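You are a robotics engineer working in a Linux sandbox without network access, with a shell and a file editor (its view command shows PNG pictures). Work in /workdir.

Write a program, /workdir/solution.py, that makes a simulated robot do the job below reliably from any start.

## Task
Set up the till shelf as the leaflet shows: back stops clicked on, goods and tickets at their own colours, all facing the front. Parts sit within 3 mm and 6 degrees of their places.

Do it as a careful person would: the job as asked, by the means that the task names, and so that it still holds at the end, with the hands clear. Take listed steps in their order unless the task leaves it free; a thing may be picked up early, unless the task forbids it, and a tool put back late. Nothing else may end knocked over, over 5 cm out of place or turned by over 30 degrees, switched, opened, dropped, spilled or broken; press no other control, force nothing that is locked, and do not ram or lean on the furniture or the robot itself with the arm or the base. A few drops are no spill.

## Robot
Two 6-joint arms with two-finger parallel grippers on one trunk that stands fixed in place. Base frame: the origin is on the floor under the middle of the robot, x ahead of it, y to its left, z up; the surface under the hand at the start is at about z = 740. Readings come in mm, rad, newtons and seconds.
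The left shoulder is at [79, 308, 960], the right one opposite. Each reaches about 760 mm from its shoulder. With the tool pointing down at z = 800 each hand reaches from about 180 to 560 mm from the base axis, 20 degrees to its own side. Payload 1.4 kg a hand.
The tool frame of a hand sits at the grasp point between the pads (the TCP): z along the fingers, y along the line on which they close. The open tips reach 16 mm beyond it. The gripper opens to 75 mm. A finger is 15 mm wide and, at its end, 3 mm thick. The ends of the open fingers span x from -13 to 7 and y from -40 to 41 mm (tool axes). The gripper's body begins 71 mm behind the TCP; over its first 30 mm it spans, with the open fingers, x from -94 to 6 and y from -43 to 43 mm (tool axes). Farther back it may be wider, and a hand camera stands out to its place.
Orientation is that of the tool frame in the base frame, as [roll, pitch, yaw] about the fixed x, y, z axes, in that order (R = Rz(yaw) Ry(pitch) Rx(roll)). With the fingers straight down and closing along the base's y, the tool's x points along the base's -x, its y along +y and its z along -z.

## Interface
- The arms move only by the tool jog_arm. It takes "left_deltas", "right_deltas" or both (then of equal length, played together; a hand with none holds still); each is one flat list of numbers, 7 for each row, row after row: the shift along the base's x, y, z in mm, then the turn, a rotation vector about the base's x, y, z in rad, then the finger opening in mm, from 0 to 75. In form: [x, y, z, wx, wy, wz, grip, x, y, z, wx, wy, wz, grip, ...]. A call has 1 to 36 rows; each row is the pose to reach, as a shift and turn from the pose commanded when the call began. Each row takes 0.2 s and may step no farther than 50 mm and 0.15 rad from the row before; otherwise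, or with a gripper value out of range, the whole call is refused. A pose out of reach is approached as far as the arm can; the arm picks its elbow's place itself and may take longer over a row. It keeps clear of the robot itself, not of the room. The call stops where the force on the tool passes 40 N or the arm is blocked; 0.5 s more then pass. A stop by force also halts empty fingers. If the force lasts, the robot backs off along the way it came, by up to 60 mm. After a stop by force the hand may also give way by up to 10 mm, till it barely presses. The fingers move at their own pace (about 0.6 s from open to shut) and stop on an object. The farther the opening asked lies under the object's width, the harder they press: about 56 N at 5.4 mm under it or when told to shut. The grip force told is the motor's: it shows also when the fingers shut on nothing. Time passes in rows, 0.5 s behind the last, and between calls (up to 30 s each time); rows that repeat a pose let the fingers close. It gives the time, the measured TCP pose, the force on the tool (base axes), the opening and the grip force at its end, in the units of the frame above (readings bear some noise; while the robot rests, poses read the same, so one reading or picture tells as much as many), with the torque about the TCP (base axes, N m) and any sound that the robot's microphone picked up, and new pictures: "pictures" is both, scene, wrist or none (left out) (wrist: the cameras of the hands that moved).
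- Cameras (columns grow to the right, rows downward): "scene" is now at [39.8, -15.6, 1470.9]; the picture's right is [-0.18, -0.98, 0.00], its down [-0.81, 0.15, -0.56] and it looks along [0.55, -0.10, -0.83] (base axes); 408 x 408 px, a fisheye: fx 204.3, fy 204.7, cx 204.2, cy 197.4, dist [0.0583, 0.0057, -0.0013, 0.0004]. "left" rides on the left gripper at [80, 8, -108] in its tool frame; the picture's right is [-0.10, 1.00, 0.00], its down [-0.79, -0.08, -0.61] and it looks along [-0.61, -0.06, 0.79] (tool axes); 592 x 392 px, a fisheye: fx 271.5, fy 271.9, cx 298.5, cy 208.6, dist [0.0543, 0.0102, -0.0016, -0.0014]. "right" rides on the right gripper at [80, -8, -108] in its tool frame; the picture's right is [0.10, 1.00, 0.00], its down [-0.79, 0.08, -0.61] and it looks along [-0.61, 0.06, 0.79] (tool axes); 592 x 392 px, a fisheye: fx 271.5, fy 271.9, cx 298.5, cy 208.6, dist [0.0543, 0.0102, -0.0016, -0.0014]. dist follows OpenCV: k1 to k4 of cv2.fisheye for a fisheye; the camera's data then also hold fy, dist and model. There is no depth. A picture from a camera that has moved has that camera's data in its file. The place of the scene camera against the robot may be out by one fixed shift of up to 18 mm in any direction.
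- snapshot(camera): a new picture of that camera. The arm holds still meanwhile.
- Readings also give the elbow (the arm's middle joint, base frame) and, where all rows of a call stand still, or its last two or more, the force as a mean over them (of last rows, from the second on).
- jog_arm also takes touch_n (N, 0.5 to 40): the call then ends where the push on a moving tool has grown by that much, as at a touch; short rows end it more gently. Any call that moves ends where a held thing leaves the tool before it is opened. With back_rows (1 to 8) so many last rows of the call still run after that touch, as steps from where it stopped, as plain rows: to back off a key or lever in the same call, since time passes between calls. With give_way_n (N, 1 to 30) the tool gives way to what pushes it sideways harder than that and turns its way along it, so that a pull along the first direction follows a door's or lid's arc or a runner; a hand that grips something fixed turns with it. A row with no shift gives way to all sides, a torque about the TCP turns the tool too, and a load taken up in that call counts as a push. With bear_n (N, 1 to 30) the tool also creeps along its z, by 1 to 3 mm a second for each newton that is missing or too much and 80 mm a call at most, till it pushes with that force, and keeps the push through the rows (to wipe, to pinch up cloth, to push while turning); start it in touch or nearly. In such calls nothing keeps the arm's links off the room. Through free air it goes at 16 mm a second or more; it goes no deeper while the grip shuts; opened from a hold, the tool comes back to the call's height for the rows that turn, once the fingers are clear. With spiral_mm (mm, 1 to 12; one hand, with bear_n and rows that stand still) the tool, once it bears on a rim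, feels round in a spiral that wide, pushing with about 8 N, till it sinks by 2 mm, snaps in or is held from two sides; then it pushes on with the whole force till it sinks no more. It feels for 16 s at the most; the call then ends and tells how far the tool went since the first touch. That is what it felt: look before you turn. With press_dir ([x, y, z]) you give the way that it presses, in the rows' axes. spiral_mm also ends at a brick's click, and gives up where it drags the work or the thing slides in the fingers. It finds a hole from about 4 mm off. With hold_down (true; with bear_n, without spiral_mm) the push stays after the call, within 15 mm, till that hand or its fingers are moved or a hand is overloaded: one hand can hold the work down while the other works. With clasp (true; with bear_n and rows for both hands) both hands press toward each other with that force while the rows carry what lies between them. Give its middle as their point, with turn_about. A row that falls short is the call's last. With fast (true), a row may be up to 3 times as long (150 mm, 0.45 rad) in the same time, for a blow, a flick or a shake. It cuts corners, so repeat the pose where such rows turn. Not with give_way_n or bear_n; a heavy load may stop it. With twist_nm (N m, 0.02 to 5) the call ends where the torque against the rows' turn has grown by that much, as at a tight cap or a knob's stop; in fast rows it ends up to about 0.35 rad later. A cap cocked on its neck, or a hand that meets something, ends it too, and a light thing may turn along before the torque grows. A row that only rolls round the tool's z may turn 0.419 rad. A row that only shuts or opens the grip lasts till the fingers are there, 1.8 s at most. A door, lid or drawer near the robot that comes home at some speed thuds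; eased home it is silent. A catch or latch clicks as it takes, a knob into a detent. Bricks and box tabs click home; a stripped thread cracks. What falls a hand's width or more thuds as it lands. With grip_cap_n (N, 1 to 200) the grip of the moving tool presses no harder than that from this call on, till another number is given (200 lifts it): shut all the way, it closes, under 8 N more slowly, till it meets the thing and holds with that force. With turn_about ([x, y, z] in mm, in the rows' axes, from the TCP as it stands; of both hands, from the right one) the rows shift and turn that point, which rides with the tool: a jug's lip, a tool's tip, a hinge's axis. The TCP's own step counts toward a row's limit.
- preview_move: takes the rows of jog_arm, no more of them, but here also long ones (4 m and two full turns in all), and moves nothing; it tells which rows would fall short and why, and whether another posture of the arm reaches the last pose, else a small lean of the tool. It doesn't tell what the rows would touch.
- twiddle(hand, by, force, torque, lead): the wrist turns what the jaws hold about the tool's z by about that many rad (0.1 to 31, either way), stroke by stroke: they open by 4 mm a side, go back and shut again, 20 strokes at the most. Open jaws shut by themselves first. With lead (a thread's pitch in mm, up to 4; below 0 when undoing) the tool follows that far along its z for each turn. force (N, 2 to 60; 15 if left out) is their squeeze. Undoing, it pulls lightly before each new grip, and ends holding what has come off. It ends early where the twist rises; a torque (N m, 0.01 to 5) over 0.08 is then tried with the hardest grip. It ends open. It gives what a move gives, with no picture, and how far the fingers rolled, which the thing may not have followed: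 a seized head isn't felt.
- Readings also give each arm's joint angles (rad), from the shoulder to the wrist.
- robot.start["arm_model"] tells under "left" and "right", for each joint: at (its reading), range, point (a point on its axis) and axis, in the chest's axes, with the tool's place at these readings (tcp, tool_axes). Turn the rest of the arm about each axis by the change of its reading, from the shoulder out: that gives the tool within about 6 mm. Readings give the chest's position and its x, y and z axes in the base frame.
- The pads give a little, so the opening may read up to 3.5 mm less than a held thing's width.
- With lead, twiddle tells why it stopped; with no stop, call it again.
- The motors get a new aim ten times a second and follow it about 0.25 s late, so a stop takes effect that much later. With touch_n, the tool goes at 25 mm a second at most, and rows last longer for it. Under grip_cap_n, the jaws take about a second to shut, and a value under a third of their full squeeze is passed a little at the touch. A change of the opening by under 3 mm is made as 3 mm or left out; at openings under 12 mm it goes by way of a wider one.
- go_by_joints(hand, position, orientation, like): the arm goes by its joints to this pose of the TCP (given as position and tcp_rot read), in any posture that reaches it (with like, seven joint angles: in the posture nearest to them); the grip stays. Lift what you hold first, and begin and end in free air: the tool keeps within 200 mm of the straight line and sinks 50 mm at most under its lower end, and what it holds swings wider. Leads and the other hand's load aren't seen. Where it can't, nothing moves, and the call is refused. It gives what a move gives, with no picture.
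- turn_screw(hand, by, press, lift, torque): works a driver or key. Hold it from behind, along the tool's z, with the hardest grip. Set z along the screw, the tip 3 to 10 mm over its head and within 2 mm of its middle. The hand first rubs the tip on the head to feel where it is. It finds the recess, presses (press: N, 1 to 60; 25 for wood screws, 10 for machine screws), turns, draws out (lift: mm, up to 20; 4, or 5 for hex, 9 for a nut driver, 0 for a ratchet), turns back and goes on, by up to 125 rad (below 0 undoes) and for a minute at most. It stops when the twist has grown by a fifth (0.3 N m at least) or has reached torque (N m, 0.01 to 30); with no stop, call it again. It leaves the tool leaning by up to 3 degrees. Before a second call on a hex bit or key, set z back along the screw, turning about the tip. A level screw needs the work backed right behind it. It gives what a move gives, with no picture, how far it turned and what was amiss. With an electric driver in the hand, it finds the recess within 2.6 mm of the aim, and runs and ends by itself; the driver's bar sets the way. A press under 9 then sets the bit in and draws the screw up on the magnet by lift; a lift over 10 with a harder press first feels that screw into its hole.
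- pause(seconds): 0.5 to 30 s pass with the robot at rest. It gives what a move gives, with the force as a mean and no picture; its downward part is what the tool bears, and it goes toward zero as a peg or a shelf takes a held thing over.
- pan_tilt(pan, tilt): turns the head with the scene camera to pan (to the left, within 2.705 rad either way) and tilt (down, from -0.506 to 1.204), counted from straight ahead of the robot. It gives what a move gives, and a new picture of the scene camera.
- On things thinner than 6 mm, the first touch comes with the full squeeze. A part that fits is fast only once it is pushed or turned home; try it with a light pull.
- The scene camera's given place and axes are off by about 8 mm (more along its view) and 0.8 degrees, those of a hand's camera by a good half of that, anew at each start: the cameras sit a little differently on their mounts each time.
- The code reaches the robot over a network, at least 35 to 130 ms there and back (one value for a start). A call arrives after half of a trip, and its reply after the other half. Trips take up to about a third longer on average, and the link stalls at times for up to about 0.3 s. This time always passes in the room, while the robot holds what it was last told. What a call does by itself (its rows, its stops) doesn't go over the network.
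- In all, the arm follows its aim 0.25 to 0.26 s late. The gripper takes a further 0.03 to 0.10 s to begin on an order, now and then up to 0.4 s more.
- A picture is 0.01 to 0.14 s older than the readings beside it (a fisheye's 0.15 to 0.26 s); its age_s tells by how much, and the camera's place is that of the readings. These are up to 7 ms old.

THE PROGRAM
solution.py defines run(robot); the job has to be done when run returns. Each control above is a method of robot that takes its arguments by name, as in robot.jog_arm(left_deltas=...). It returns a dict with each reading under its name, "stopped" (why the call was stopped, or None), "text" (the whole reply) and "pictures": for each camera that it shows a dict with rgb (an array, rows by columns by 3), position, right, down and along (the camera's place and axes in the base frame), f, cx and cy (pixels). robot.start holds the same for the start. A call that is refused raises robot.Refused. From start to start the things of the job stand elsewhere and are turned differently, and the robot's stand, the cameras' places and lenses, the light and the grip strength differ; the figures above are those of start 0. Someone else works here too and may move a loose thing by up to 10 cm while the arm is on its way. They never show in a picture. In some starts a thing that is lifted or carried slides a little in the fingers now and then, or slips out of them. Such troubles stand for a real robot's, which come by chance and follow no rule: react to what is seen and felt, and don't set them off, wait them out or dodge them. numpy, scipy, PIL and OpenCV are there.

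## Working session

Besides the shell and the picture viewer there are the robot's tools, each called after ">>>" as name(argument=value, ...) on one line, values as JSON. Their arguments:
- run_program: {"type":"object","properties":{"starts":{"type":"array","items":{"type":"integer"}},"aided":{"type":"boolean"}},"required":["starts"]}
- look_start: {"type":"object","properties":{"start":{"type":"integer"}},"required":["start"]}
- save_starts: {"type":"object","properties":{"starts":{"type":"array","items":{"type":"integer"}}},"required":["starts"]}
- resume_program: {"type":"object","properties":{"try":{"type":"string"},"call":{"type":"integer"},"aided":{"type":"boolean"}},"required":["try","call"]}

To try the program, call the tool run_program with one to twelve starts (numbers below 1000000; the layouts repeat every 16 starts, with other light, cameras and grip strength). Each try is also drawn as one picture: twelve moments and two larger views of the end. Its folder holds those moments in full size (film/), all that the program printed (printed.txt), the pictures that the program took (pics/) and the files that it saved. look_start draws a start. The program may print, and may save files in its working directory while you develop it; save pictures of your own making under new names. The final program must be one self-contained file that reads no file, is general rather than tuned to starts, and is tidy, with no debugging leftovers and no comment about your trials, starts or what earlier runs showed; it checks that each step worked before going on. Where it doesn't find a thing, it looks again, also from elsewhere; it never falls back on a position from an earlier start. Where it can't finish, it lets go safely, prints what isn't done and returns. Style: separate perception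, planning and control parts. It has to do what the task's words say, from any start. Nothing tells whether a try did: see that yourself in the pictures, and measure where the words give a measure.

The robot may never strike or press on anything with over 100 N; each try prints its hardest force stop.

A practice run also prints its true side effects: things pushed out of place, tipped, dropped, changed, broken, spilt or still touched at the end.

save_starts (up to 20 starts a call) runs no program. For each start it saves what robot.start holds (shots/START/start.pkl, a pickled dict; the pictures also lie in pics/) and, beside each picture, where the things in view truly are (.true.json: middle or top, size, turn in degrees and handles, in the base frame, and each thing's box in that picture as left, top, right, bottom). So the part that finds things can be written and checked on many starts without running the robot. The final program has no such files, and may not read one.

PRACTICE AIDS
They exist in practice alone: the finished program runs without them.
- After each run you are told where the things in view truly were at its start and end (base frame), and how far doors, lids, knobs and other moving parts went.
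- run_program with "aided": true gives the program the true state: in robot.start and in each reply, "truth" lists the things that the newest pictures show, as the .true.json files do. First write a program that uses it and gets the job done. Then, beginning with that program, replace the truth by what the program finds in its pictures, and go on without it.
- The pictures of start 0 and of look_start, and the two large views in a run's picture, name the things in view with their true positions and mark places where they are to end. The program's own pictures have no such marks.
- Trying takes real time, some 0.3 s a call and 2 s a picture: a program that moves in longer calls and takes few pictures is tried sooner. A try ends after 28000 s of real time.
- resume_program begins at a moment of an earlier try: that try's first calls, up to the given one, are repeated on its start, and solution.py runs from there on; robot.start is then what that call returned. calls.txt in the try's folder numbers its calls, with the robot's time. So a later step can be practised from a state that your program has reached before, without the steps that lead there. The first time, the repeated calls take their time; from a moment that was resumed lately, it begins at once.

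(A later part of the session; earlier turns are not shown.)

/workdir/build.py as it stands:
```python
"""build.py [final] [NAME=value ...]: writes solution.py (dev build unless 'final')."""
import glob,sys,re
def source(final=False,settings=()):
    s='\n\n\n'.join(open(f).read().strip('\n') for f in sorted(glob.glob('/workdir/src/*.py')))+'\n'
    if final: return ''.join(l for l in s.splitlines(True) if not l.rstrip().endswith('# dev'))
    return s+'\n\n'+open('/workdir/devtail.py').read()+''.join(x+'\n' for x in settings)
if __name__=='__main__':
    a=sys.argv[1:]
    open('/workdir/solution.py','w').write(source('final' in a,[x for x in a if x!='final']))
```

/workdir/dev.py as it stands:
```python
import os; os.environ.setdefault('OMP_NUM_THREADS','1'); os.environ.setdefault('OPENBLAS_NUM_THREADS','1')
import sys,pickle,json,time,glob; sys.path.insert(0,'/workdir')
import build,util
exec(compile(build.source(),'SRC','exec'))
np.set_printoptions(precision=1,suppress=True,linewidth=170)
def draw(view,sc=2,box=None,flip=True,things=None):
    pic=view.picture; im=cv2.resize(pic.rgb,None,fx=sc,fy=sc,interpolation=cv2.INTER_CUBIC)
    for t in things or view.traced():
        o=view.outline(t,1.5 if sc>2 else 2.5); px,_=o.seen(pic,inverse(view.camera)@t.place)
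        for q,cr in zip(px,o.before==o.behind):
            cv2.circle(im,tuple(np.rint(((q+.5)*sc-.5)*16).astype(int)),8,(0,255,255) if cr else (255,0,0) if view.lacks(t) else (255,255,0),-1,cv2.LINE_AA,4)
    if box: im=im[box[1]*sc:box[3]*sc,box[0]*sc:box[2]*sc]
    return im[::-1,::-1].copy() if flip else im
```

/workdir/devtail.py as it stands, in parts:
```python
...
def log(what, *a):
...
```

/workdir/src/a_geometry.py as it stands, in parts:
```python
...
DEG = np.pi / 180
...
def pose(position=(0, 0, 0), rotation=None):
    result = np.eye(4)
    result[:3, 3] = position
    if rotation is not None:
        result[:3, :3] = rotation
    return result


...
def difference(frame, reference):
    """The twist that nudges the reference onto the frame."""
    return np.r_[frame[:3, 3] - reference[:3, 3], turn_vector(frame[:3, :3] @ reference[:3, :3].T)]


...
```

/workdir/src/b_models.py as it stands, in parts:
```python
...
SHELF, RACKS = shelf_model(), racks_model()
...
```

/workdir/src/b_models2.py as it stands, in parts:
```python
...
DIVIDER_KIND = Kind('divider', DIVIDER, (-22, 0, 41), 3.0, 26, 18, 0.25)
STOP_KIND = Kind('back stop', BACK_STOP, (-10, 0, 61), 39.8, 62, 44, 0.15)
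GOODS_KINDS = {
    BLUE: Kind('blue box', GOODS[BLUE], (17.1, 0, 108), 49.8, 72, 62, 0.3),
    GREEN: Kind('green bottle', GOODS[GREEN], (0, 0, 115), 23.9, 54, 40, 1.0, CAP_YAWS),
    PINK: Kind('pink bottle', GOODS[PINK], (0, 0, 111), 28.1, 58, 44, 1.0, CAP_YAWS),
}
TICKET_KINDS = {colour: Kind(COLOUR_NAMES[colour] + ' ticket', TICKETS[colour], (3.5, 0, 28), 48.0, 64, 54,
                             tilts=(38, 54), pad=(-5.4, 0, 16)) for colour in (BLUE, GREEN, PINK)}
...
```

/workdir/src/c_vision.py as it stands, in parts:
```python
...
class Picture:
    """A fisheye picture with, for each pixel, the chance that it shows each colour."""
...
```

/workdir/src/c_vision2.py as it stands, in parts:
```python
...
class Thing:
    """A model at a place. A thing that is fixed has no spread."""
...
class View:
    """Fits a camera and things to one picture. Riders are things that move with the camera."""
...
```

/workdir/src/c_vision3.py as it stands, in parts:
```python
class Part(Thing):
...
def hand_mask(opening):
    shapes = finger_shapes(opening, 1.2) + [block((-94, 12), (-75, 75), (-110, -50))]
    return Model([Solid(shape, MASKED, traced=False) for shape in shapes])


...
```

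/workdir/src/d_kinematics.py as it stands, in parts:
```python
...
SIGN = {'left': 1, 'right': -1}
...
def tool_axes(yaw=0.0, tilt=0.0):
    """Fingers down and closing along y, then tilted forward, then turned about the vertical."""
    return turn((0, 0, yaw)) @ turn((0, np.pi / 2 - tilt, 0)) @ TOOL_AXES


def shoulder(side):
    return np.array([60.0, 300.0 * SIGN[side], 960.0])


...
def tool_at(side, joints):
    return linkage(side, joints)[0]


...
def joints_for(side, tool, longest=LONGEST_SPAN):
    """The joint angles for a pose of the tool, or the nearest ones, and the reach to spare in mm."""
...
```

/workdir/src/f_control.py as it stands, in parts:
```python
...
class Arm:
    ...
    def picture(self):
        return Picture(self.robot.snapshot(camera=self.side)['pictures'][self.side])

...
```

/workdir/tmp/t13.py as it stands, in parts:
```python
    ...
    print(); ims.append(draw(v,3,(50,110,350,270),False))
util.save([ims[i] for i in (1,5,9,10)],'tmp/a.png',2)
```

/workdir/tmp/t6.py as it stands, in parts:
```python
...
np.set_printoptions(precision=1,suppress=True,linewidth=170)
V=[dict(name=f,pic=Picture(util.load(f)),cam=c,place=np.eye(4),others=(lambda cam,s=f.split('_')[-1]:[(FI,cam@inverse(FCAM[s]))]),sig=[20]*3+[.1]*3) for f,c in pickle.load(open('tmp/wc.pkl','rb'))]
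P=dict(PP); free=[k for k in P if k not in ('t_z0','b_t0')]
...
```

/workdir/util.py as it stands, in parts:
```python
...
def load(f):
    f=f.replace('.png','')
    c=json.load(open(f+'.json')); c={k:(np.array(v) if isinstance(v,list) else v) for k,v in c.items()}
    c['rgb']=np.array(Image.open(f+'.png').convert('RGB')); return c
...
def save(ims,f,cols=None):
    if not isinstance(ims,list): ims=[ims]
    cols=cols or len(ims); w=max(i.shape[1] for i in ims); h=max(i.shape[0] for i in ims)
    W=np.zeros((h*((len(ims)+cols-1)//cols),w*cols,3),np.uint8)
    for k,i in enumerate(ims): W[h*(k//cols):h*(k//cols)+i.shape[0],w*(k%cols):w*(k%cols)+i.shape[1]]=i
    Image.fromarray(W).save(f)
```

```bash
cd /workdir && cat $(ls -d runs/* | tail -1)/log.txt | cut -c1-260
```

```text
   5    5.9 survey [530.6 -43.1] -0.5 [('divider', 532, 114), ('divider', 533, 160), ('blue ticket', 458, 233), ('green ticket', 518, 232), ('pink ticket', 578, 231), ('green bottle', 526, -360), ('green bottle', 458, -227), ('pink bottle', 622, -355), ('pink 
   5    5.9 PLAN divider [532.0 114.0 748.0] yaw -1 -> right divider [530.0 -78.0] left tilt 40 yaw 0 cost 6.9
   5    5.9 route left [[434, 28, 965]]
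   6   12.1 follow l 18 rows, short [  0  14 -14  20  14   3] [-1  1 -1 -1 -1 -1] mm [-0.1  3.2 -3.1] open 75.0
   7   12.1 LOOK l tool [-6.5 13.8 -3.4] [ 2.5  1.8 -2.9]  s:0.88/439 d:0.88/43 d:0.22/12 gt:0.93/32 pt:0.71/43 gb:1.00/30 bb:0.99/76 bb:1.00/27 bs:1.00/36
   7   12.1 PLAN divider [532.0 114.0 748.0] yaw -1 -> right divider [530.0 -78.0] left tilt 40 yaw 0 cost 7.4
   7   12.1 route left [[478, 115, 851]]
   8   16.1 follow l 10 rows, short [  4  -2   6 -11   5   2] [ 1 -1  1 -1  1 -1] mm [1.4 2.5 0.1] open 25.7
   9   16.1 LOOK l tool [-0.1 -0.4  0.4] [-0.0 -0.1 -0.4]  s:0.80/495 d*:0.69/46 d:0.47/54 bt:0.72/90 gt:0.78/76 pt:0.89/55 pb:0.73/22 bb:1.00/76 bs:1.00/35 bs:0.96/67
   9   16.1 PLAN divider [532.0 114.0 748.0] yaw -1 -> right divider [530.0 -78.0] left tilt 40 yaw 0 cost 7.4
  10   18.8 follow l 5 rows, short [ 1 -4  5 -6 -2 -2] [ 1  1 -1 -1 -1  1] mm [ 0.3 -0.0  1.1] open 25.7
  10   18.8   miss [ 0.2 -0.0  0.5 -0.1 -0.0  0.0]
  12   20.6 grip 0.0 -> 2.0 N 56.1 None
  13   22.3 follow l 3 rows, short [ 0 -4 12  7  1  0] [ 0 -1 -1  1  0  0] mm [-4.6  2.6 -2.5] open 2.0
  13   22.3 route left [[510, 111, 898], [504, -78, 845]]
  14   25.8 follow l 12 rows, short [ 0  8  8  2 11 -3] [-1  1 -1  1  1 -1] mm [-1.3  3.5 -6.6] open 2.0
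  15   25.8 LOOK l tool [ 1.4  3.6 -1.1] [ 0.2 -0.1  0.0] grip [-0.1 -0.2  0.1] [-0.1 -0.1  0.3] s:0.84/666 d:0.75/26 gb:0.46/16 gb:0.78/66 pb:0.80/108 bb:0.98/178 bs:0.87/30 d*:0.78/68
  16   27.9 follow l 2 rows, short [-4 -4 14 -3  3  5] [-1  1 -1 -1  1 -1] mm [-2.9  0.9 -2.2] open 2.0
  16   27.9   miss [-3.7  0.9 -0.8  0.5  0.2 -0.6]
  17   29.1    pulse [ 0  0  0 10 -6  4] -> [ 2 -2  8  3 -7  6]
  17   29.1   miss [-1.3 -0.7 -0.1  0.2 -0.5  0.1]
  18   30.3    pulse [ 0  0  0  0 -4  0] -> [ 0  0 -2  0  0  1]
  18   30.3   miss [-1.7 -0.5 -0.3  0.3 -0.4  0.2]
  19   31.6    pulse [ 0  0  0  3 -4 -4] -> [ 0  0 -2  1 -2 -9]
  19   31.6   miss [-1.8  0.3 -0.5  0.6 -0.4 -0.5]
  20   32.8    pulse [ 0  0  0  4 -3  5] -> [ 0  0  1  8 -3  5]
  20   32.8   miss [ 0.8 -0.8 -0.2  0.3 -0.9  0.1]
  21   32.8 LOOK l tool [-0.6 -0.6 -1.4] [ 0.1  0.1 -0.1] grip [0.0 0.2 0.0] [ 0.0 -0.0  0.2] s:0.78/802 d:0.65/24 gb:0.17/12 gb:0.88/82 pb:0.42/26 pb:0.77/93 bb:0.94/164 bs:0.91/23 d*:0.61/67
  21   32.8   miss [ 1.2  0.1  0.3  0.2 -1.0 -0.0]
  22   34.6    pulse [ 0  0  0 -4  3  3] -> [ 0  0 -1  0  0  4]
  22   34.6   miss [ 0.9  0.0  0.2  0.1 -1.0  0.3]
  23   34.6 LOOK l tool [ 0.1 -0.1  0.1] [ 0.0 -0.0 -0.0] grip [0.1 0.1 0.0] [ 0.0 -0.0  0.1] s:0.79/792 d:0.73/24 gb:0.50/16 gb:0.89/82 pb:0.62/39 pb:0.76/89 bb:0.95/167 bs:0.92/24 d*:0.62/66
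  23   34.6   miss [ 0.7 -0.2  0.1  0.1 -0.9  0.1]
  24   36.5    pulse [ 0 16  0  0  0  0] -> [ 0  6 -4  0  0  0]
  24   36.5 OFF plunged right divider [ 0.6 -1.2 20.8] [-0.0  0.8 -0.1]
  25   36.5 LOOK l tool [ 0.5 -0.2  0.9] [-0.1 -0.1  0.0] grip [ 0.0 -0.1  0.0] [-0.0 -0.0 -0.1] s:0.81/823 d:0.70/23 gb:0.38/21 gb:0.86/83 pb:0.61/38 pb:0.76/92 bb:0.96/162 bs:0.92/25 d*:0.81/67
  25   36.5 OFF seen right divider [ 1.2 -1.6 21.8] [-0.2  0.6 -0.1]
  26   38.8 follow l 4 rows, short [  8  19  16 -24 -20  -1] [ 0  1  1 -1  0  0] mm [ -0.2   2.3 -15.2] open 2.0
  29   40.8 LOOK l tool [-0.2  0.2 -0.6] [0.1 0.0 0.0] grip [-0.2 -0.2  0.1] [-0.0 -0.0 -0.1] s:0.76/819 d:0.75/22 gb:0.38/13 gb:0.90/88 pb:0.72/29 pb:0.65/106 bb:0.96/122 bs:0.89/27 d*:0.88/64
  29   40.8 OFF seated right divider [ 0.8 -4.0 14.4] [ 0.1 -0.4 -0.2]
  31   43.2 grip 18.0 -> 18.0 N 0.0 None
  32   45.2 follow l 5 rows, short [ -3 -10  10   6   2   2] [-1 -1  1  1  1 -1] mm [-2.9  1.1  1.8] open 18.0
  33   45.2 LOOK l tool [ 0.0  0.7 -0.0] [-0.1  0.0  0.1]  s:0.79/541 d:0.24/101 d:0.76/30 pt:0.58/19 gb:0.09/23 gb:0.84/111 pb:0.89/80 bb:0.98/171 bs:0.86/29
  33   45.2 OFF left right divider [ 0.8 -4.0 14.4] [ 0.1 -0.4 -0.2]
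  33   45.2 PLAN divider [532.0 159.0 748.0] yaw 0 -> left divider [531.0   6.0] left tilt 25 yaw 0 cost 3.8
  33   45.2 route left [[490, 157, 856]]
  34   48.6 follow l 9 rows, short [ -3 -10  23 -14  -5  -4] [ 1 -1  1 -1 -1  1] mm [-3.5 -1.0 -1.4] open 26.0
  35   48.6 LOOK l tool [-1.0 -2.3  2.6] [-0.5  0.0  0.3]  s:0.86/343 d:0.10/77 d*:0.66/65 bt:0.75/85 gt:0.85/76 pt:0.81/67 bb:1.00/76 bs:1.00/40 bs:0.98/65 bs:0.90/17
  35   48.6 PLAN divider [532.0 159.0 748.0] yaw -0 -> left divider [531.0   6.0] left tilt 25 yaw 0 cost 3.8
  36   51.3 follow l 6 rows, short [  1  -1   7 -10  -6   1] [ 1  1  1 -1 -1  1] mm [-0.1 -0.3 -1.0] open 26.0
  36   51.3   miss [-0.0 -0.1 -0.5 -0.2 -0.0 -0.1]
  38   53.1 grip 0.0 -> 2.0 N 55.7 None
  39   54.8 follow l 3 rows, short [-2 -6  4 15  2 -3] [ 0 -1 -1  1  0  0] mm [-4.1  0.6  0.5] open 2.0
  39   54.8 route left [[448, 45, 900], [507, 6, 848]]
  40   58.2 follow l 12 rows, short [ -1  11 -11   9  -2  -6] [ 1  1 -1  1 -1  1] mm [-0.9 -0.6 -2.9] open 2.0
  41   58.2 LOOK l tool [ 1.0  0.4 -0.9] [ 0.1 -0.1 -0.3] grip [0.0 0.0 0.1] [ 0.0 -0.1  0.4] s:0.68/556 d:0.06/142 gt:0.82/33 pt:0.77/45 pb:0.66/29 pb:0.78/64 bb:0.98/126 bs:0.95/39 d*:0.95/42
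  41   58.2   miss [ 3.7 -5.6 -4.4 -0.0  0.9  0.2]
  42   60.0    pulse [  0  25   0 -14  -8  -6] -> [  0  31  -2 -18 -10  -5]
  42   60.0   miss [-1.1  1.0  0.6  0.1 -0.1  0.1]
  43   61.2    pulse [ 0 -4  0  4  0  0] -> [ 0 -9  5  2  1 -1]
  43   61.2   miss [ 0.8 -0.2 -0.4  0.2  0.0 -0.0]
  44   61.2 LOOK l tool [-0.1  0.4 -0.6] [ 0.0  0.0 -0.0] grip [-0.0 -0.1  0.1] [-0.1 -0.0 -0.0] s:0.72/637 d:0.06/147 gt:0.84/32 pt:0.80/44 pb:0.64/22 pb:0.72/48 bb:0.97/113 bs:0.88/40 d*:0.81/61
  44   61.2   miss [ 0.9 -0.4 -0.3  0.2  0.0  0.2]
  45   63.1    pulse [ 0 19  0  0  0  0] -> [ 0  3  2 -2  0  1]
  45   63.1 OFF plunged left divider [ 0.5 -0.8 21.8] [-0.2  0.1 -0.2]
  46   63.1 LOOK l tool [-0.1  0.4 -0.1] [0.0 0.0 0.1] grip [-0.1  0.1  0.1] [ 0.1 -0.0  0.1] s:0.69/602 d:0.06/145 gt:0.84/31 pt:0.78/45 pb:0.75/24 pb:0.79/43 bb:0.95/111 bs:0.98/41 d*:0.77/47
  46   63.1 OFF seen left divider [ 0.4 -0.3 21.7] [-0.1  0.1 -0.0]
  47   65.5 follow l 4 rows, short [ 0  2  4 -6 -2  0] [ 0  1  1 -1  0  0] mm [-0.3 -0.4 -1.9] open 2.0
  50   67.5 LOOK l tool [ 0.4 -0.6  0.1] [-0.0 -0.1 -0.1] grip [-0.2 -0.0  0.1] [-0.1  0.0  0.0] s:0.63/622 d:0.01/142 gt:0.85/26 pt:0.83/46 pb:0.77/26 pb:0.84/19 bb:0.94/93 bs:0.91/35 d*:0.84/39
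  50   67.5 OFF seated left divider [ 0.9 -0.4  6.9] [-0.1  0.2 -0.0]
  52   70.0 grip 18.0 -> 18.0 N 0.0 None
  53   72.0 follow l 5 rows, short [-4 -2 -9 13  2  3] [-1 -1 -1  1  1 -1] mm [-1.6 -1.0  2.8] open 18.0
  54   72.0 LOOK l tool [-0.4  0.8 -0.3] [0.1 0.1 0.2]  s:0.70/573 d:0.12/118 d:0.57/60 gt:0.88/42 pt:0.77/43 gb:0.92/12 gb:1.00/21 pb:0.54/34 pb:0.74/81 bb:0.97/155 bs:0.97/37 bs:0.92/13
  54   72.0 OFF left left divider [ 0.9 -0.1  6.7] [-0.5 -0.1  0.1]
  54   72.0 route left [[117, 514, 1029]]
  55   77.5 follow l 19 rows, short [ 8 12  6  1 -7  5] [ 1 -1  1  1 -1  1] mm [-0.9 -0.4 -3.4] open 18.0
```

```bash
cd /workdir && sed -i 's/np.set_printoptions(precision=1,suppress=True,linewidth=170)/np.set_printoptions(precision=1,suppress=True,linewidth=170,floatmode="fixed")/' dev.py && cat > tmp/sends.py <<'EOF'
import sys; sys.path.insert(0,'/workdir')
from dev import *
L=pickle.load(open(sys.argv[1]+'/log.pkl','rb')); lo,hi=int(sys.argv[2]),int(sys.argv[3]); prev={}
I=lambda v:np.rint(v*1000).astype(int)
for e in L:
    if e[0]=='send':
        _,n,side,aims,q,stop,F,w=e
        if lo<=n<=hi and side in prev:
            print(n,'moved',I(q-prev[side]),'mm',tool_at(side,q)[:3,3]-tool_at(side,prev[side])[:3,3],'F',F,'aims',*[str(I(a-prev[side])) for a in aims[-6:]])
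        prev[side]=q
EOF
python tmp/sends.py runs/010_start0 24 30; python tmp/sends.py runs/010_start0 42 52
```

```text
24 moved [ 0  6 -4  0  0  0] mm [ 0.2 -0.4 -1.9] F [-4.4, 3.9, -0.2] aims [  3  42 -10  -3   5   4] [  3  42 -10  -3   5   4] [  3  10 -10  -3   6   4]
26 moved [ -8   5  28 -45  20   1] mm [ 0.2 -2.4 -7.6] F [-5.1, 1.7, 3.8] aims [  3  29  16 -33   5   4] [  3  35  29 -52   5   4] [  3  42  39 -70   5   4] [  3  48  49 -85   5   4] [  3  48  49 -85   5   4] [  3  19  34 -71   5   4]
27 moved [-1  0 -3  6 -3 -1] mm [-0.9 -0.4  0.2] F [3.9, -4.5, 1.8] aims [  0  49  22  58 -38   0] [  0  49  22  58 -38   0] [ 3 -4 -9  0  4  4]
28 moved [0 0 0 0 0 0] mm [-0.0 -0.1  0.1] F [2.5, -3.4, 0.9] aims [ 3 -4 -9  0  4  4]
30 moved [ 0 -1  2 -1  0  0] mm [0.0 0.3 0.2] F [2.4, -3.1, -0.6] aims [ 3 -4 -9  0  4  4]
42 moved [  0  31  -2 -18 -10  -5] mm [  0.1  -2.2 -14.9] F [2.0, -3.6, -0.5] aims [  3  53 -10 -45 -33 -21] [  3  53 -10 -45 -33 -21] [  3  20 -10 -16  -3  -2]
43 moved [ 0 -9  5  2  1 -1] mm [-0.6  0.3  3.2] F [1.2, -0.6, -0.3] aims [  3 -42 -10  21   5   4] [  3 -42 -10  21   5   4] [  3 -10 -10   2   5   4]
45 moved [ 0  3  2 -2  0  1] mm [-0.3 -0.0 -2.0] F [-0.6, -0.3, 0.2] aims [  3  45 -10  -2   5   4] [  3  45 -10  -2   5   4] [  3  13 -10  -2   5   4]
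47 moved [  0  21  45 -65   2   0] mm [  0.6   0.1 -20.9] F [0.0, -1.0, 0.6] aims [  3  32  21 -37   5   4] [  3  37  34 -56   5   4] [  3  44  46 -74   5   4] [  3  49  57 -91   5   4] [  3  49  57 -91   5   4] [  3  17  39 -73   5   4]
48 moved [ 0 -3 -5  9  0  0] mm [-0.3  0.2  2.4] F [-5.8, 4.0, -0.4] aims [  0  47  20  43 -25   0] [  0  47  20  43 -25   0] [ 3 -4 -9  0  4  4]
49 moved [  0   1 -15  17   0   0] mm [ 0.3 -0.1  3.4] F [-3.5, 1.6, -0.2] aims [ 3 -4 -9  0  4  4]
51 moved [ 0  0 -1  1  0  0] mm [0.1 0.0 0.4] F [-3.8, 1.4, -1.8] aims [ 3 -4 -9  0  4  4]
```

```bash
cd /workdir && cat >> dev.py <<'EOF'
KINDS={k.name:k for k in [DIVIDER_KIND,STOP_KIND,*GOODS_KINDS.values(),*TICKET_KINDS.values()]}
def looks(run): return {e[1]:e for e in pickle.load(open(run+'/log.pkl','rb')) if e[0]=='look'}
def view_of(run,e):
    _,n,side,q,op,mount,cam0,doubt,cam,left,grip,things,w=e
    pic=Picture(util.load(f'{run}/pics/{n:03d}_{side}')); T=[];R=[]
    for name,place,spread,rider in things:
        t=Part(KINDS[name],place,spread) if name in KINDS else Thing(name,{'shelf':SHELF,'racks':RACKS,'hand':hand_mask(round(op))}[name],place,spread)
        (R if rider else T).append(t)
    return View(pic,cam,doubt,T,R)
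EOF
cat > ov.py <<'EOF'
"""ov.py run scale n n n [x0 y0 x1 y1 as box=..] -> tmp/a.png"""
from dev import *
run=sys.argv[1]; sc=float(sys.argv[2]); L=looks(run); ims=[]; box=None; cols=None; raw=False
for a in sys.argv[3:]:
    if a.startswith('box='): box=list(map(int,a[4:].split(','))); continue
    if a.startswith('cols='): cols=int(a[5:]); continue
    if a=='raw': raw=not raw; continue
    v=view_of(run,L[int(a)]); k=max(2,int(np.ceil(sc)))
    im=draw(v,k) if not raw else cv2.resize(v.picture.rgb,None,fx=k,fy=k,interpolation=cv2.INTER_CUBIC)[::-1,::-1].copy()
    if box: im=im[box[1]*k:box[3]*k,box[0]*k:box[2]*k]
    im=cv2.resize(im,None,fx=sc/k,fy=sc/k,interpolation=cv2.INTER_AREA); cv2.putText(im,a,(4,16),0,.6,(255,255,0),2); ims.append(im)
util.save(ims,'tmp/a.png',cols or min(len(ims),max(1,1800//ims[0].shape[1])))
EOF
python ov.py runs/010_start0 2 box=150,100,450,392 23 29 33 46 50 54; python - <<'EOF'
from dev import *
L=pickle.load(open('runs/007_start0/log.pkl','rb'))
for e in L:
    if isinstance(e['tag'],tuple) and e['tag'][0]=='press': print(e['tag'][1:],tool_at('left',e['m'])[:3,3],np.rint((e['seq'][-1]-e['m'])*1000),e['F'])
EOF
```

```text
(5, 790) [330.4 430.1 791.4] [ -0.0  -3.0  12.0 -16.0   1.0  -1.0] [1.5, 0.2, 0.6]
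(5, 780) [335.7 433.1 788.1] [ -1.0  18.0  16.0 -14.0   1.0  -0.0] [0.5, -0.1, 1.9]
(5, 770) [334.5 432.5 776.5] [-2.0 17.0 10.0 -9.0  2.0 -1.0] [0.5, 0.3, 0.8]
(5, 760) [334.8 432.3 767.5] [ -1.0  21.0   9.0 -11.0   2.0  -1.0] [-0.4, 0.7, 1.3]
(5, 750) [333.7 432.3 756.9] [ -2.0  21.0   5.0 -10.0   2.0  -2.0] [0.5, 0.6, 1.2]
(5, 740) [334.5 432.6 755.8] [ -1.0  48.0  10.0 -39.0   1.0  -2.0] [-0.3, 0.4, 9.4]
(5, 730) [334.5 432.7 754.7] [ -2.0  76.0  13.0 -70.0   1.0  -2.0] [-3.3, 0.3, 17.9]
(5, 720) [334.6 432.8 754.0] [  -2.0  101.0   22.0 -111.0    1.0   -2.0] [-3.4, -0.5, 26.9]
(5, 710) [332.9 432.0 750.5] [  -2.0  117.0   30.0 -152.0    0.0   -2.0] [-3.0, -1.8, 33.3]
(5, 700) [332.8 432.1 749.1] [  -2.0  140.0   40.0 -194.0    1.0   -3.0] [-4.0, -1.3, 38.9]
(5, 720) [335.0 433.1 753.6] [  -2.0   88.0   42.0 -134.0    1.0   -2.0] [-0.7, -0.6, 27.4]
(5, 740) [335.0 432.4 755.3] [  0.0  32.0  34.0 -66.0  -1.0  -0.0] [1.2, 1.3, 14.8]
(5, 760) [335.0 432.3 757.4] [  0.0 -14.0  10.0  16.0   0.0  -0.0] [2.8, 2.1, 1.4]
(5, 790) [325.8 427.4 782.5] [  2.0 -16.0 -17.0  19.0  -0.0   1.0] [-0.1, 0.7, -1.4]
(5, 830) [328.7 429.5 822.8] [ -0.0 -18.0  -9.0  18.0  -1.0   2.0] [-0.2, -0.8, -1.7]
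(40, 790) [423.6 430.2 795.1] [ -3.0  10.0  10.0 -12.0  15.0  -7.0] [0.6, -0.2, 2.2]
(40, 780) [425.3 431.3 787.4] [ -5.0  15.0  14.0 -14.0  16.0  -8.0] [-0.3, 0.9, 1.6]
(40, 770) [424.3 431.1 776.9] [ -5.0  16.0  12.0 -17.0  16.0  -8.0] [0.8, 0.5, 0.5]
(40, 760) [423.7 430.7 766.5] [ -4.0  18.0   8.0 -15.0  15.0  -7.0] [0.4, 0.9, 1.8]
(40, 750) [424.8 431.1 763.8] [ -5.0  45.0  10.0 -41.0  18.0  -9.0] [-0.9, -1.2, 3.5]
(40, 740) [424.6 431.0 762.7] [ -5.0  82.0   9.0 -77.0  18.0 -10.0] [-3.6, -1.6, 9.3]
(40, 730) [424.7 431.6 761.6] [  -7.0  119.0    5.0 -108.0   19.0  -10.0] [-12.0, -2.5, 23.1]
(40, 720) [424.5 431.7 763.2] [  -7.0  169.0    2.0 -156.0   18.0   -9.0] [-4.9, -1.9, 8.5]
(40, 710) [424.6 431.6 762.3] [  -7.0  209.0   -5.0 -188.0   18.0   -9.0] [-6.3, -2.3, 14.4]
(40, 700) [424.6 431.8 761.1] [  -7.0  247.0  -12.0 -219.0   18.0   -9.0] [-15.3, -5.6, 27.4]
(40, 720) [424.9 431.1 763.4] [  -5.0  169.0    2.0 -155.0   18.0  -10.0] [-7.2, -2.4, 9.7]
(40, 740) [421.4 429.8 770.3] [  -5.0  120.0   10.0 -131.0   17.0   -7.0] [0.4, 0.2, -2.8]
(40, 760) [419.9 429.2 789.8] [  -5.0  115.0   17.0 -136.0   17.0   -8.0] [-0.4, 0.1, -1.1]
(40, 790) [422.4 431.0 819.6] [  -7.0   95.0   37.0 -129.0   18.0   -8.0] [0.0, -0.6, -2.5]
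(40, 830) [424.9 431.9 864.7] [  -7.0   83.0   68.0 -138.0   16.0   -6.0] [0.9, 0.1, -0.8]Traceback (most recent call last):
  File "/workdir/ov.py", line 8, in <module>
    v=view_of(run,L[int(a)]); k=max(2,int(np.ceil(sc)))
  File "/workdir/dev.py", line 18, in view_of
    pic=Picture(util.load(f'{run}/pics/{n:03d}_{side}')); T=[];R=[]
                ~~~~~~~~~^^^^^^^^^^^^^^^^^^^^^^^^^^^^^^
  File "/workdir/util.py", line 5, in load
    c=json.load(open(f+'.json')); c={k:(np.array(v) if isinstance(v,list) else v) for k,v in c.items()}
                ~~~~^^^^^^^^^^^
FileNotFoundError: [Errno 2] No such file or directory: 'runs/010_start0/pics/023_left.json'
```

View /workdir/tmp/a.png

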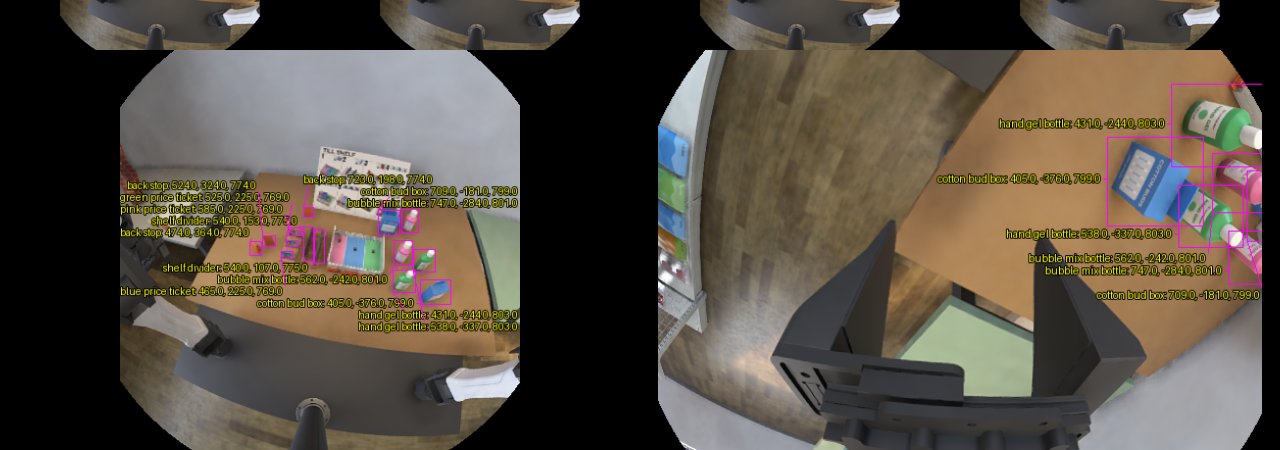

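```bash
cd /workdir && ls runs/010_start0/pics | tr '\n' ' '; sed -n '1,12p;44,55p' runs/010_start0/calls.txt
```

```text
000_left.json 000_left.png 000_right.json 000_right.png 000_scene.json 000_scene.png 003_scene.json 003_scene.png 005_scene.json 005_scene.png 008_left.json 008_left.png 010_left.json 010_left.png 018_left.json 018_left.png 025_left.json 025_left.png 027_left.json 027_left.png 029_left.json 029_left.png 034_left.json 034_left.png 039_left.json 039_left.png 042_left.json 042_left.png 049_left.json 049_left.png 053_left.json 053_left.png 055_left.json 055_left.png 060_left.json 060_left.png 065_left.json 065_left.png 1 1.6 s go_by_joints
2 3.4 s go_by_joints
3 4.8 s pan_tilt
4 5.9 s pause
5 6.0 s snapshot
6 12.1 s jog_arm
7 12.2 s snapshot
8 16.1 s jog_arm
9 16.2 s snapshot
10 18.8 s jog_arm
11 19.6 s jog_arm
12 20.6 s jog_arm
44 61.3 s snapshot
45 63.1 s jog_arm
46 63.2 s snapshot
47 65.5 s jog_arm
48 66.7 s jog_arm
49 67.5 s jog_arm
50 67.7 s snapshot
51 69.0 s jog_arm
52 70.0 s jog_arm
53 72.0 s jog_arm
54 72.2 s snapshot
55 77.5 s jog_arm
```

```bash
cd /workdir && python - <<'EOF'
p='dev.py'; s=open(p).read()
s=s.replace("""def looks(run): return {e[1]:e for e in pickle.load(open(run+'/log.pkl','rb')) if e[0]=='look'}""",
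"""def looks(run):
    L=[e for e in pickle.load(open(run+'/log.pkl','rb')) if e[0]=='look']
    F=sorted((f for f in glob.glob(run+'/pics/*.png') if 'scene' not in f and '/000_' not in f),key=lambda f:int(f.split('/')[-1].split('_')[0]))
    return {e[1]:e+(f,) for e,f in zip(L,F)}""")
s=s.replace("grip,things,w=e","grip,things,w,f=e").replace("util.load(f'{run}/pics/{n:03d}_{side}')","util.load(f)")
open(p,'w').write(s)
EOF
python ov.py runs/010_start0 2 box=150,100,450,392 23 29 33 46 50 54
```

```text
(no output)
```

View /workdir/tmp/a.png

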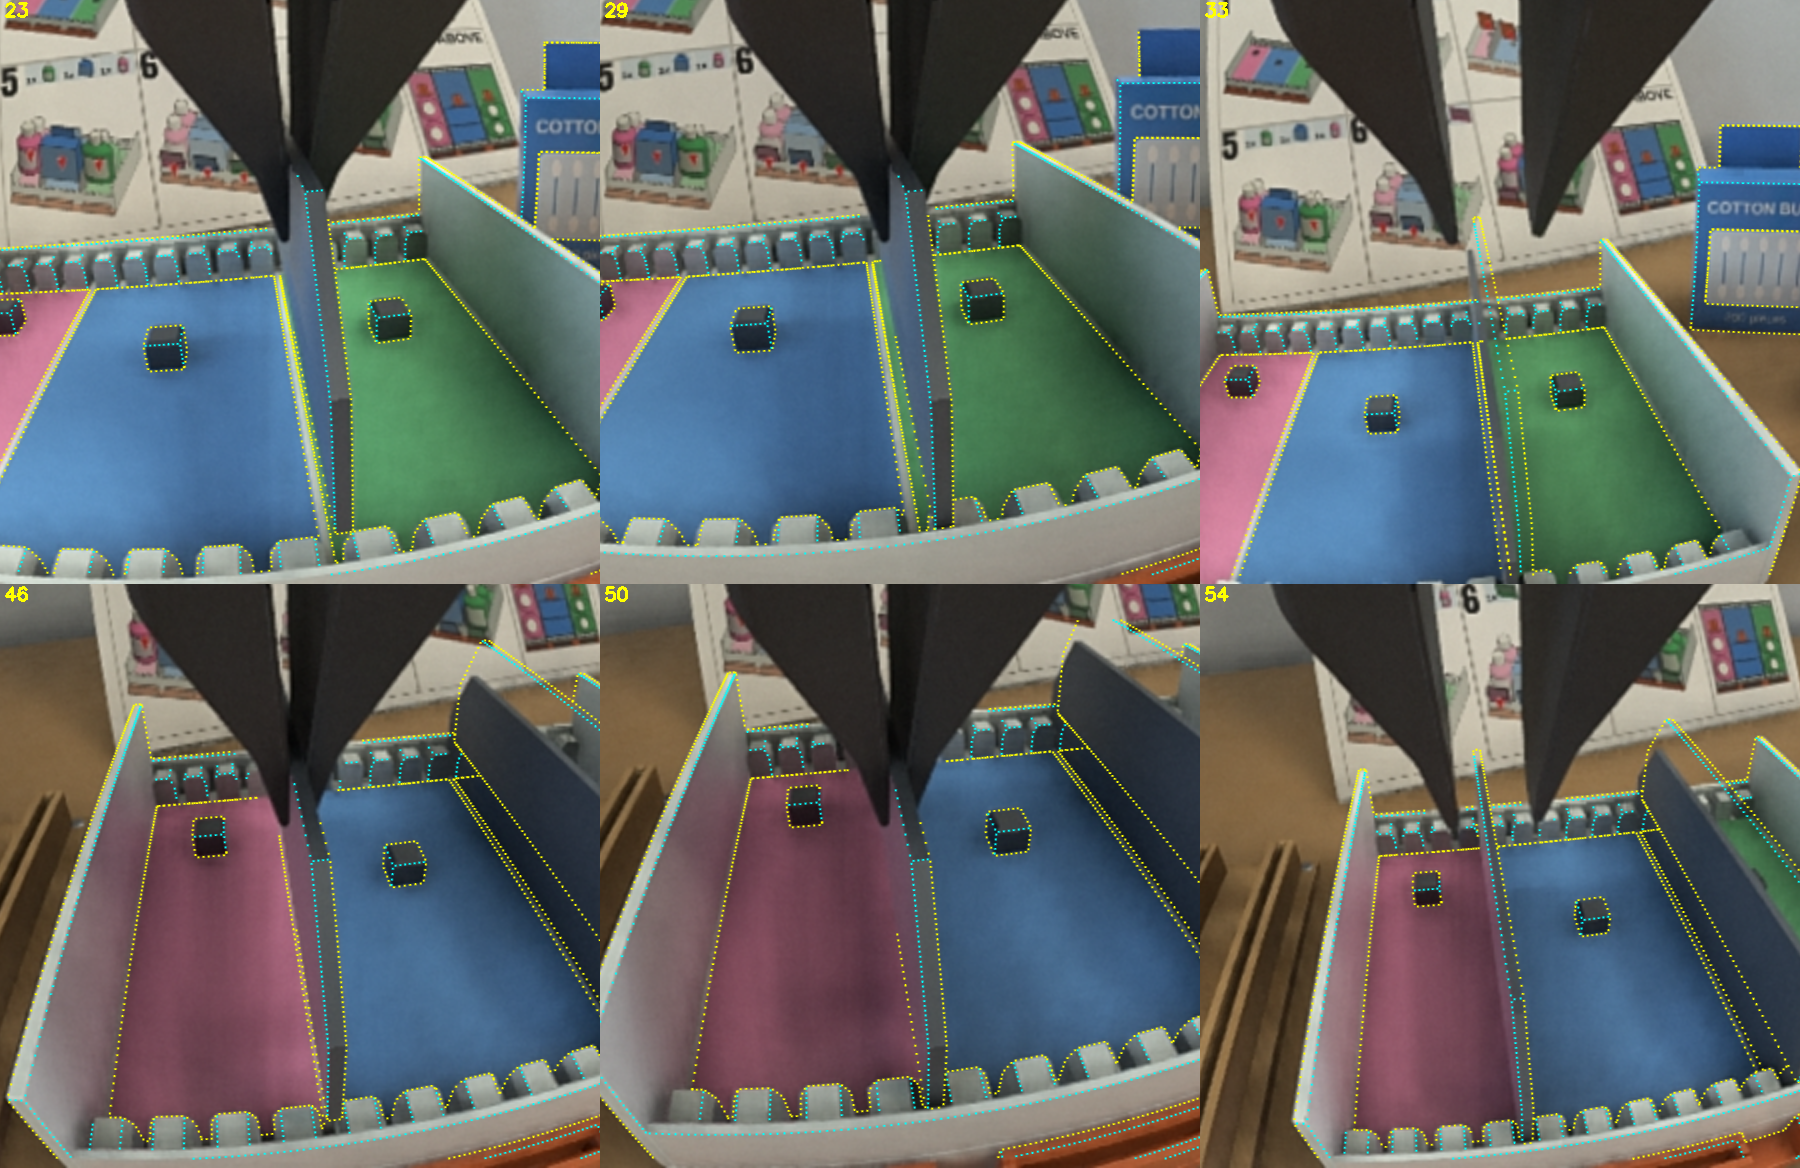

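```bash
cd /workdir && cat > exp4.py <<'EOF'
import pickle
def run(robot):
    LOG=[]; rng=np.random.default_rng(1); cur={}; m={}; cmd={}
    def rd(s,r):
        sg=SIGN[s]; T=pose(r[s+'_position'],Rotation.from_euler('xyz',r[s+'_tcp_rot']).as_matrix())
        a=(np.delete(r[s+'_joint angles'],2)-[0,0,0,0,np.pi/2,0])*[-sg,1,1,1,sg,-sg]
        return (a+joints_for(s,T,np.inf)[0])/2
    def call(seq,tag):
        a={s+'_deltas':[float(x) for q in seq[s] for x in list(difference(tool_at(s,q),cur[s]))+[75]] for s in seq}
        r=robot.jog_arm(**a,fast=True)
        for s in seq:
            cur[s]=tool_at(s,seq[s][-1]); new=rd(s,r)
            LOG.append(dict(tag=tag,side=s,seq=np.array(seq[s]),c0=cmd[s],m0=m.get(s),m=new,F=r[s+'_contact_force'],T=r[s+'_wrist_torque'],stop=r['stopped'],t=r['time_s'])); m[s]=new; cmd[s]=seq[s][-1]
        if r['stopped'] or 'measured one' in r['text']: print('stop',tag,r['stopped'])
    W=np.array([8,36,20,20,17,19])/1000
    for k,(rad,z,tilt,yaw) in enumerate([(320,930,15,0),(430,930,20,30),(500,940,30,-30),(570,930,40,0),(400,1000,45,20),(630,920,55,0),(540,920,45,35)]):
        q0={}
        for s,sg in SIGN.items():
            az=15*DEG*sg; T=pose(shoulder(s)*[1,1,0]+[rad*np.cos(az),rad*np.sin(az),z],tool_axes(az+yaw*DEG*sg,tilt*DEG))
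            q0[s]=joints_for(s,T,495)[0]; T=tool_at(s,q0[s])
            r=robot.go_by_joints(hand=s,position=list(T[:3,3]),orientation=list(Rotation.from_matrix(T[:3,:3]).as_euler('xyz'))); cur[s]=T; m[s]=rd(s,r); cmd[s]=q0[s]
        lag={s:[] for s in SIGN}
        for i in range(6):
            if i%2==0: sg={s:rng.choice([-1,1],6) for s in SIGN}
            else: sg={s:-sg[s] for s in SIGN}
            n=(3,3,5,5,8,8)[i]
            call({s:list(np.linspace(cmd[s],q0[s]+sg[s]*(W+.02),n+1)[1:])+[q0[s]+sg[s]*(W+.02)] for s in SIGN},('ramp',k,n))
            for s in SIGN: lag[s].append(cmd[s]-m[s])
        B={s:np.mean(lag[s],0) for s in SIGN}; F={s:np.mean(np.abs(lag[s]-B[s]),0) for s in SIGN}
        for i in range(4):
            amp=np.array([1.9,-1.8,1.7,-1.6,1.5,-1.4,1.3,-1.2,1.1,-1.0,0,0])[:,None] if i<2 else np.array([1.8,-1.6,1.4,-1.2,1.0,0,0])[:,None]
            call({s:list(q0[s]+rng.normal(0,.006,6)+B[s]+amp*(F[s]+.004)*rng.choice([-1,1],6)) for s in SIGN},('dither',k,i))
        for i in range(12):
            seq={}; width=1+i%2
            for s in SIGN:
                sg=np.where(rng.random(6)<.5+(q0[s]-m[s])/.06,1,-1)
                A=sg*(F[s]+.003)*rng.uniform(.9,2.4 if width==1 else 1.9,6)*(rng.random(6)<.55)
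                seq[s]=[m[s]+B[s]+A]*width+[m[s]+B[s]]
            call(seq,('pulse',k,width))
    pickle.dump(LOG,open('log.pkl','wb'))
EOF
cat src/a_geometry.py src/d_kinematics.py exp4.py > solution.py
```

```text
(no output)
```

>>> run_program(starts=[0,1,5])

```text
start 0: the program ran to its end; ended at 265 s after 168 calls; force stops 0; side effects: none; picture: runs/011_start0/film.png
truly, at the start (base frame, mm): shelf divider middle [540.0, 153.0, 775.0], turned -90.0 degrees; shelf divider middle [540.0, 107.0, 775.0], turned -90.0 degrees; bubble mix bottle middle [539.0, -269.0, 801.0], turned -85.0 degrees; bubble mix bottle middle [639.0, -370.0, 801.0], turned -102.0 degrees; pink price ticket middle [585.0, 225.0, 769.0], turned -90.0 degrees; cotton bud box middle [637.0, -256.0, 799.0], turned -115.0 degrees; cotton bud box middle [435.0, -390.0, 799.0], turned -98.0 degrees; blue price ticket middle [465.0, 225.0, 769.0], turned -90.0 degrees; hand gel bottle middle [465.0, -243.0, 803.0], turned -109.0 degrees; hand gel bottle middle [540.0, -378.0, 803.0], turned -106.0 degrees; green price ticket middle [525.0, 225.0, 769.0], turned -90.0 degrees; back stop middle [443.0, 295.0, 774.0], turned -82.0 degrees; back stop middle [540.0, 312.0, 774.0], turned -81.0 degrees; back stop middle [727.0, 272.0, 774.0], turned -95.0 degrees; till shelf middle [534.0, -50.0, 774.0], turned -90.0 degrees
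truly, at the end (base frame, mm): shelf divider middle [540.0, 153.0, 775.0], turned -90.0 degrees; shelf divider middle [540.0, 107.0, 775.0], turned -90.0 degrees; bubble mix bottle middle [539.0, -269.0, 801.0], turned -85.0 degrees; bubble mix bottle middle [639.0, -370.0, 801.0], turned -102.0 degrees; pink price ticket middle [585.0, 225.0, 769.0], turned -90.0 degrees; cotton bud box middle [637.0, -256.0, 799.0], turned -115.0 degrees; cotton bud box middle [435.0, -390.0, 799.0], turned -98.0 degrees; blue price ticket middle [465.0, 225.0, 769.0], turned -90.0 degrees; hand gel bottle middle [465.0, -243.0, 803.0], turned -109.0 degrees; hand gel bottle middle [540.0, -378.0, 803.0], turned -106.0 degrees; green price ticket middle [525.0, 225.0, 769.0], turned -90.0 degrees; back stop middle [443.0, 295.0, 774.0], turned -82.0 degrees; back stop middle [540.0, 312.0, 774.0], turned -81.0 degrees; back stop middle [727.0, 272.0, 774.0], turned -95.0 degrees; till shelf middle [534.0, -50.0, 774.0], turned -90.0 degrees; leaflet middle [843.0, -94.0, 873.0], turned -77.0 degrees

start 1: the program ran to its end; ended at 266 s after 168 calls; force stops 0; side effects: none; picture: runs/011_start1/film.png
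truly, at the start (base frame, mm): shelf divider middle [540.0, 103.0, 775.0], turned -90.0 degrees; shelf divider middle [540.0, 57.0, 775.0], turned -90.0 degrees; bubble mix bottle middle [561.0, -310.0, 801.0], turned -85.0 degrees; bubble mix bottle middle [690.0, -368.0, 801.0], turned -86.0 degrees; pink price ticket middle [585.0, 175.0, 769.0], turned -90.0 degrees; cotton bud box middle [716.0, -191.0, 799.0], turned -89.0 degrees; cotton bud box middle [440.0, -405.0, 799.0], turned -59.0 degrees; blue price ticket middle [465.0, 175.0, 769.0], turned -90.0 degrees; hand gel bottle middle [404.0, -278.0, 803.0], turned -114.0 degrees; hand gel bottle middle [536.0, -414.0, 803.0], turned -83.0 degrees; green price ticket middle [525.0, 175.0, 769.0], turned -90.0 degrees; back stop middle [363.0, 213.0, 774.0], turned -60.0 degrees; back stop middle [516.0, 283.0, 774.0], turned -106.0 degrees; back stop middle [689.0, 176.0, 774.0], turned -105.0 degrees; till shelf middle [534.0, -100.0, 774.0], turned -90.0 degrees
truly, at the end (base frame, mm): shelf divider middle [540.0, 103.0, 775.0], turned -90.0 degrees; shelf divider middle [540.0, 57.0, 775.0], turned -90.0 degrees; bubble mix bottle middle [561.0, -310.0, 801.0], turned -85.0 degrees; bubble mix bottle middle [690.0, -368.0, 801.0], turned -86.0 degrees; pink price ticket middle [585.0, 175.0, 769.0], turned -90.0 degrees; cotton bud box middle [716.0, -191.0, 799.0], turned -89.0 degrees; cotton bud box middle [440.0, -405.0, 799.0], turned -59.0 degrees; blue price ticket middle [465.0, 175.0, 769.0], turned -90.0 degrees; hand gel bottle middle [404.0, -278.0, 803.0], turned -114.0 degrees; hand gel bottle middle [536.0, -414.0, 803.0], turned -83.0 degrees; green price ticket middle [525.0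, 175.0, 769.0], turned -90.0 degrees; back stop middle [363.0, 213.0, 774.0], turned -60.0 degrees; back stop middle [516.0, 283.0, 774.0], turned -106.0 degrees; back stop middle [689.0, 176.0, 774.0], turned -105.0 degrees; till shelf middle [534.0, -100.0, 774.0], turned -90.0 degrees; leaflet middle [876.0, -206.0, 873.0], turned -96.0 degrees

start 5: the program ran to its end; ended at 253 s after 168 calls; force stops 0; side effects: none; picture: runs/011_start5/film.png
truly, at the start (base frame, mm): shelf divider middle [490.0, 503.0, 775.0], turned -90.0 degrees; shelf divider middle [490.0, 457.0, 775.0], turned -90.0 degrees; bubble mix bottle middle [490.0, 143.0, 801.0], turned -100.0 degrees; bubble mix bottle middle [667.0, -4.0, 801.0], turned -93.0 degrees; pink price ticket middle [535.0, 575.0, 769.0], turned -90.0 degrees; cotton bud box middle [655.0, 231.0, 799.0], turned -66.0 degrees; cotton bud box middle [481.0, 22.0, 799.0], turned -69.0 degrees; blue price ticket middle [415.0, 575.0, 769.0], turned -90.0 degrees; hand gel bottle middle [305.0, 195.0, 803.0], turned -64.0 degrees; hand gel bottle middle [401.0, 116.0, 803.0], turned -103.0 degrees; green price ticket middle [475.0, 575.0, 769.0], turned -90.0 degrees; back stop middle [332.0, 690.0, 774.0], turned -115.0 degrees; back stop middle [605.0, 558.0, 774.0], turned -56.0 degrees; back stop middle [647.0, 643.0, 774.0], turned -59.0 degrees; till shelf middle [484.0, 300.0, 774.0], turned -90.0 degrees
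truly, at the end (base frame, mm): shelf divider middle [490.0, 503.0, 775.0], turned -90.0 degrees; shelf divider middle [490.0, 457.0, 775.0], turned -90.0 degrees; bubble mix bottle middle [490.0, 143.0, 801.0], turned -100.0 degrees; bubble mix bottle middle [667.0, -4.0, 801.0], turned -93.0 degrees; pink price ticket middle [535.0, 575.0, 769.0], turned -90.0 degrees; cotton bud box middle [655.0, 231.0, 799.0], turned -66.0 degrees; cotton bud box middle [481.0, 22.0, 799.0], turned -69.0 degrees; blue price ticket middle [415.0, 575.0, 769.0], turned -90.0 degrees; hand gel bottle middle [305.0, 195.0, 803.0], turned -64.0 degrees; hand gel bottle middle [401.0, 116.0, 803.0], turned -103.0 degrees; green price ticket middle [475.0, 575.0, 769.0], turned -90.0 degrees; back stop middle [332.0, 690.0, 774.0], turned -115.0 degrees; back stop middle [605.0, 558.0, 774.0], turned -56.0 degrees; back stop middle [647.0, 643.0, 774.0], turned -59.0 degrees; till shelf middle [484.0, 300.0, 774.0], turned -90.0 degrees; leaflet middle [824.0, 280.0, 873.0], turned -89.0 degrees
```

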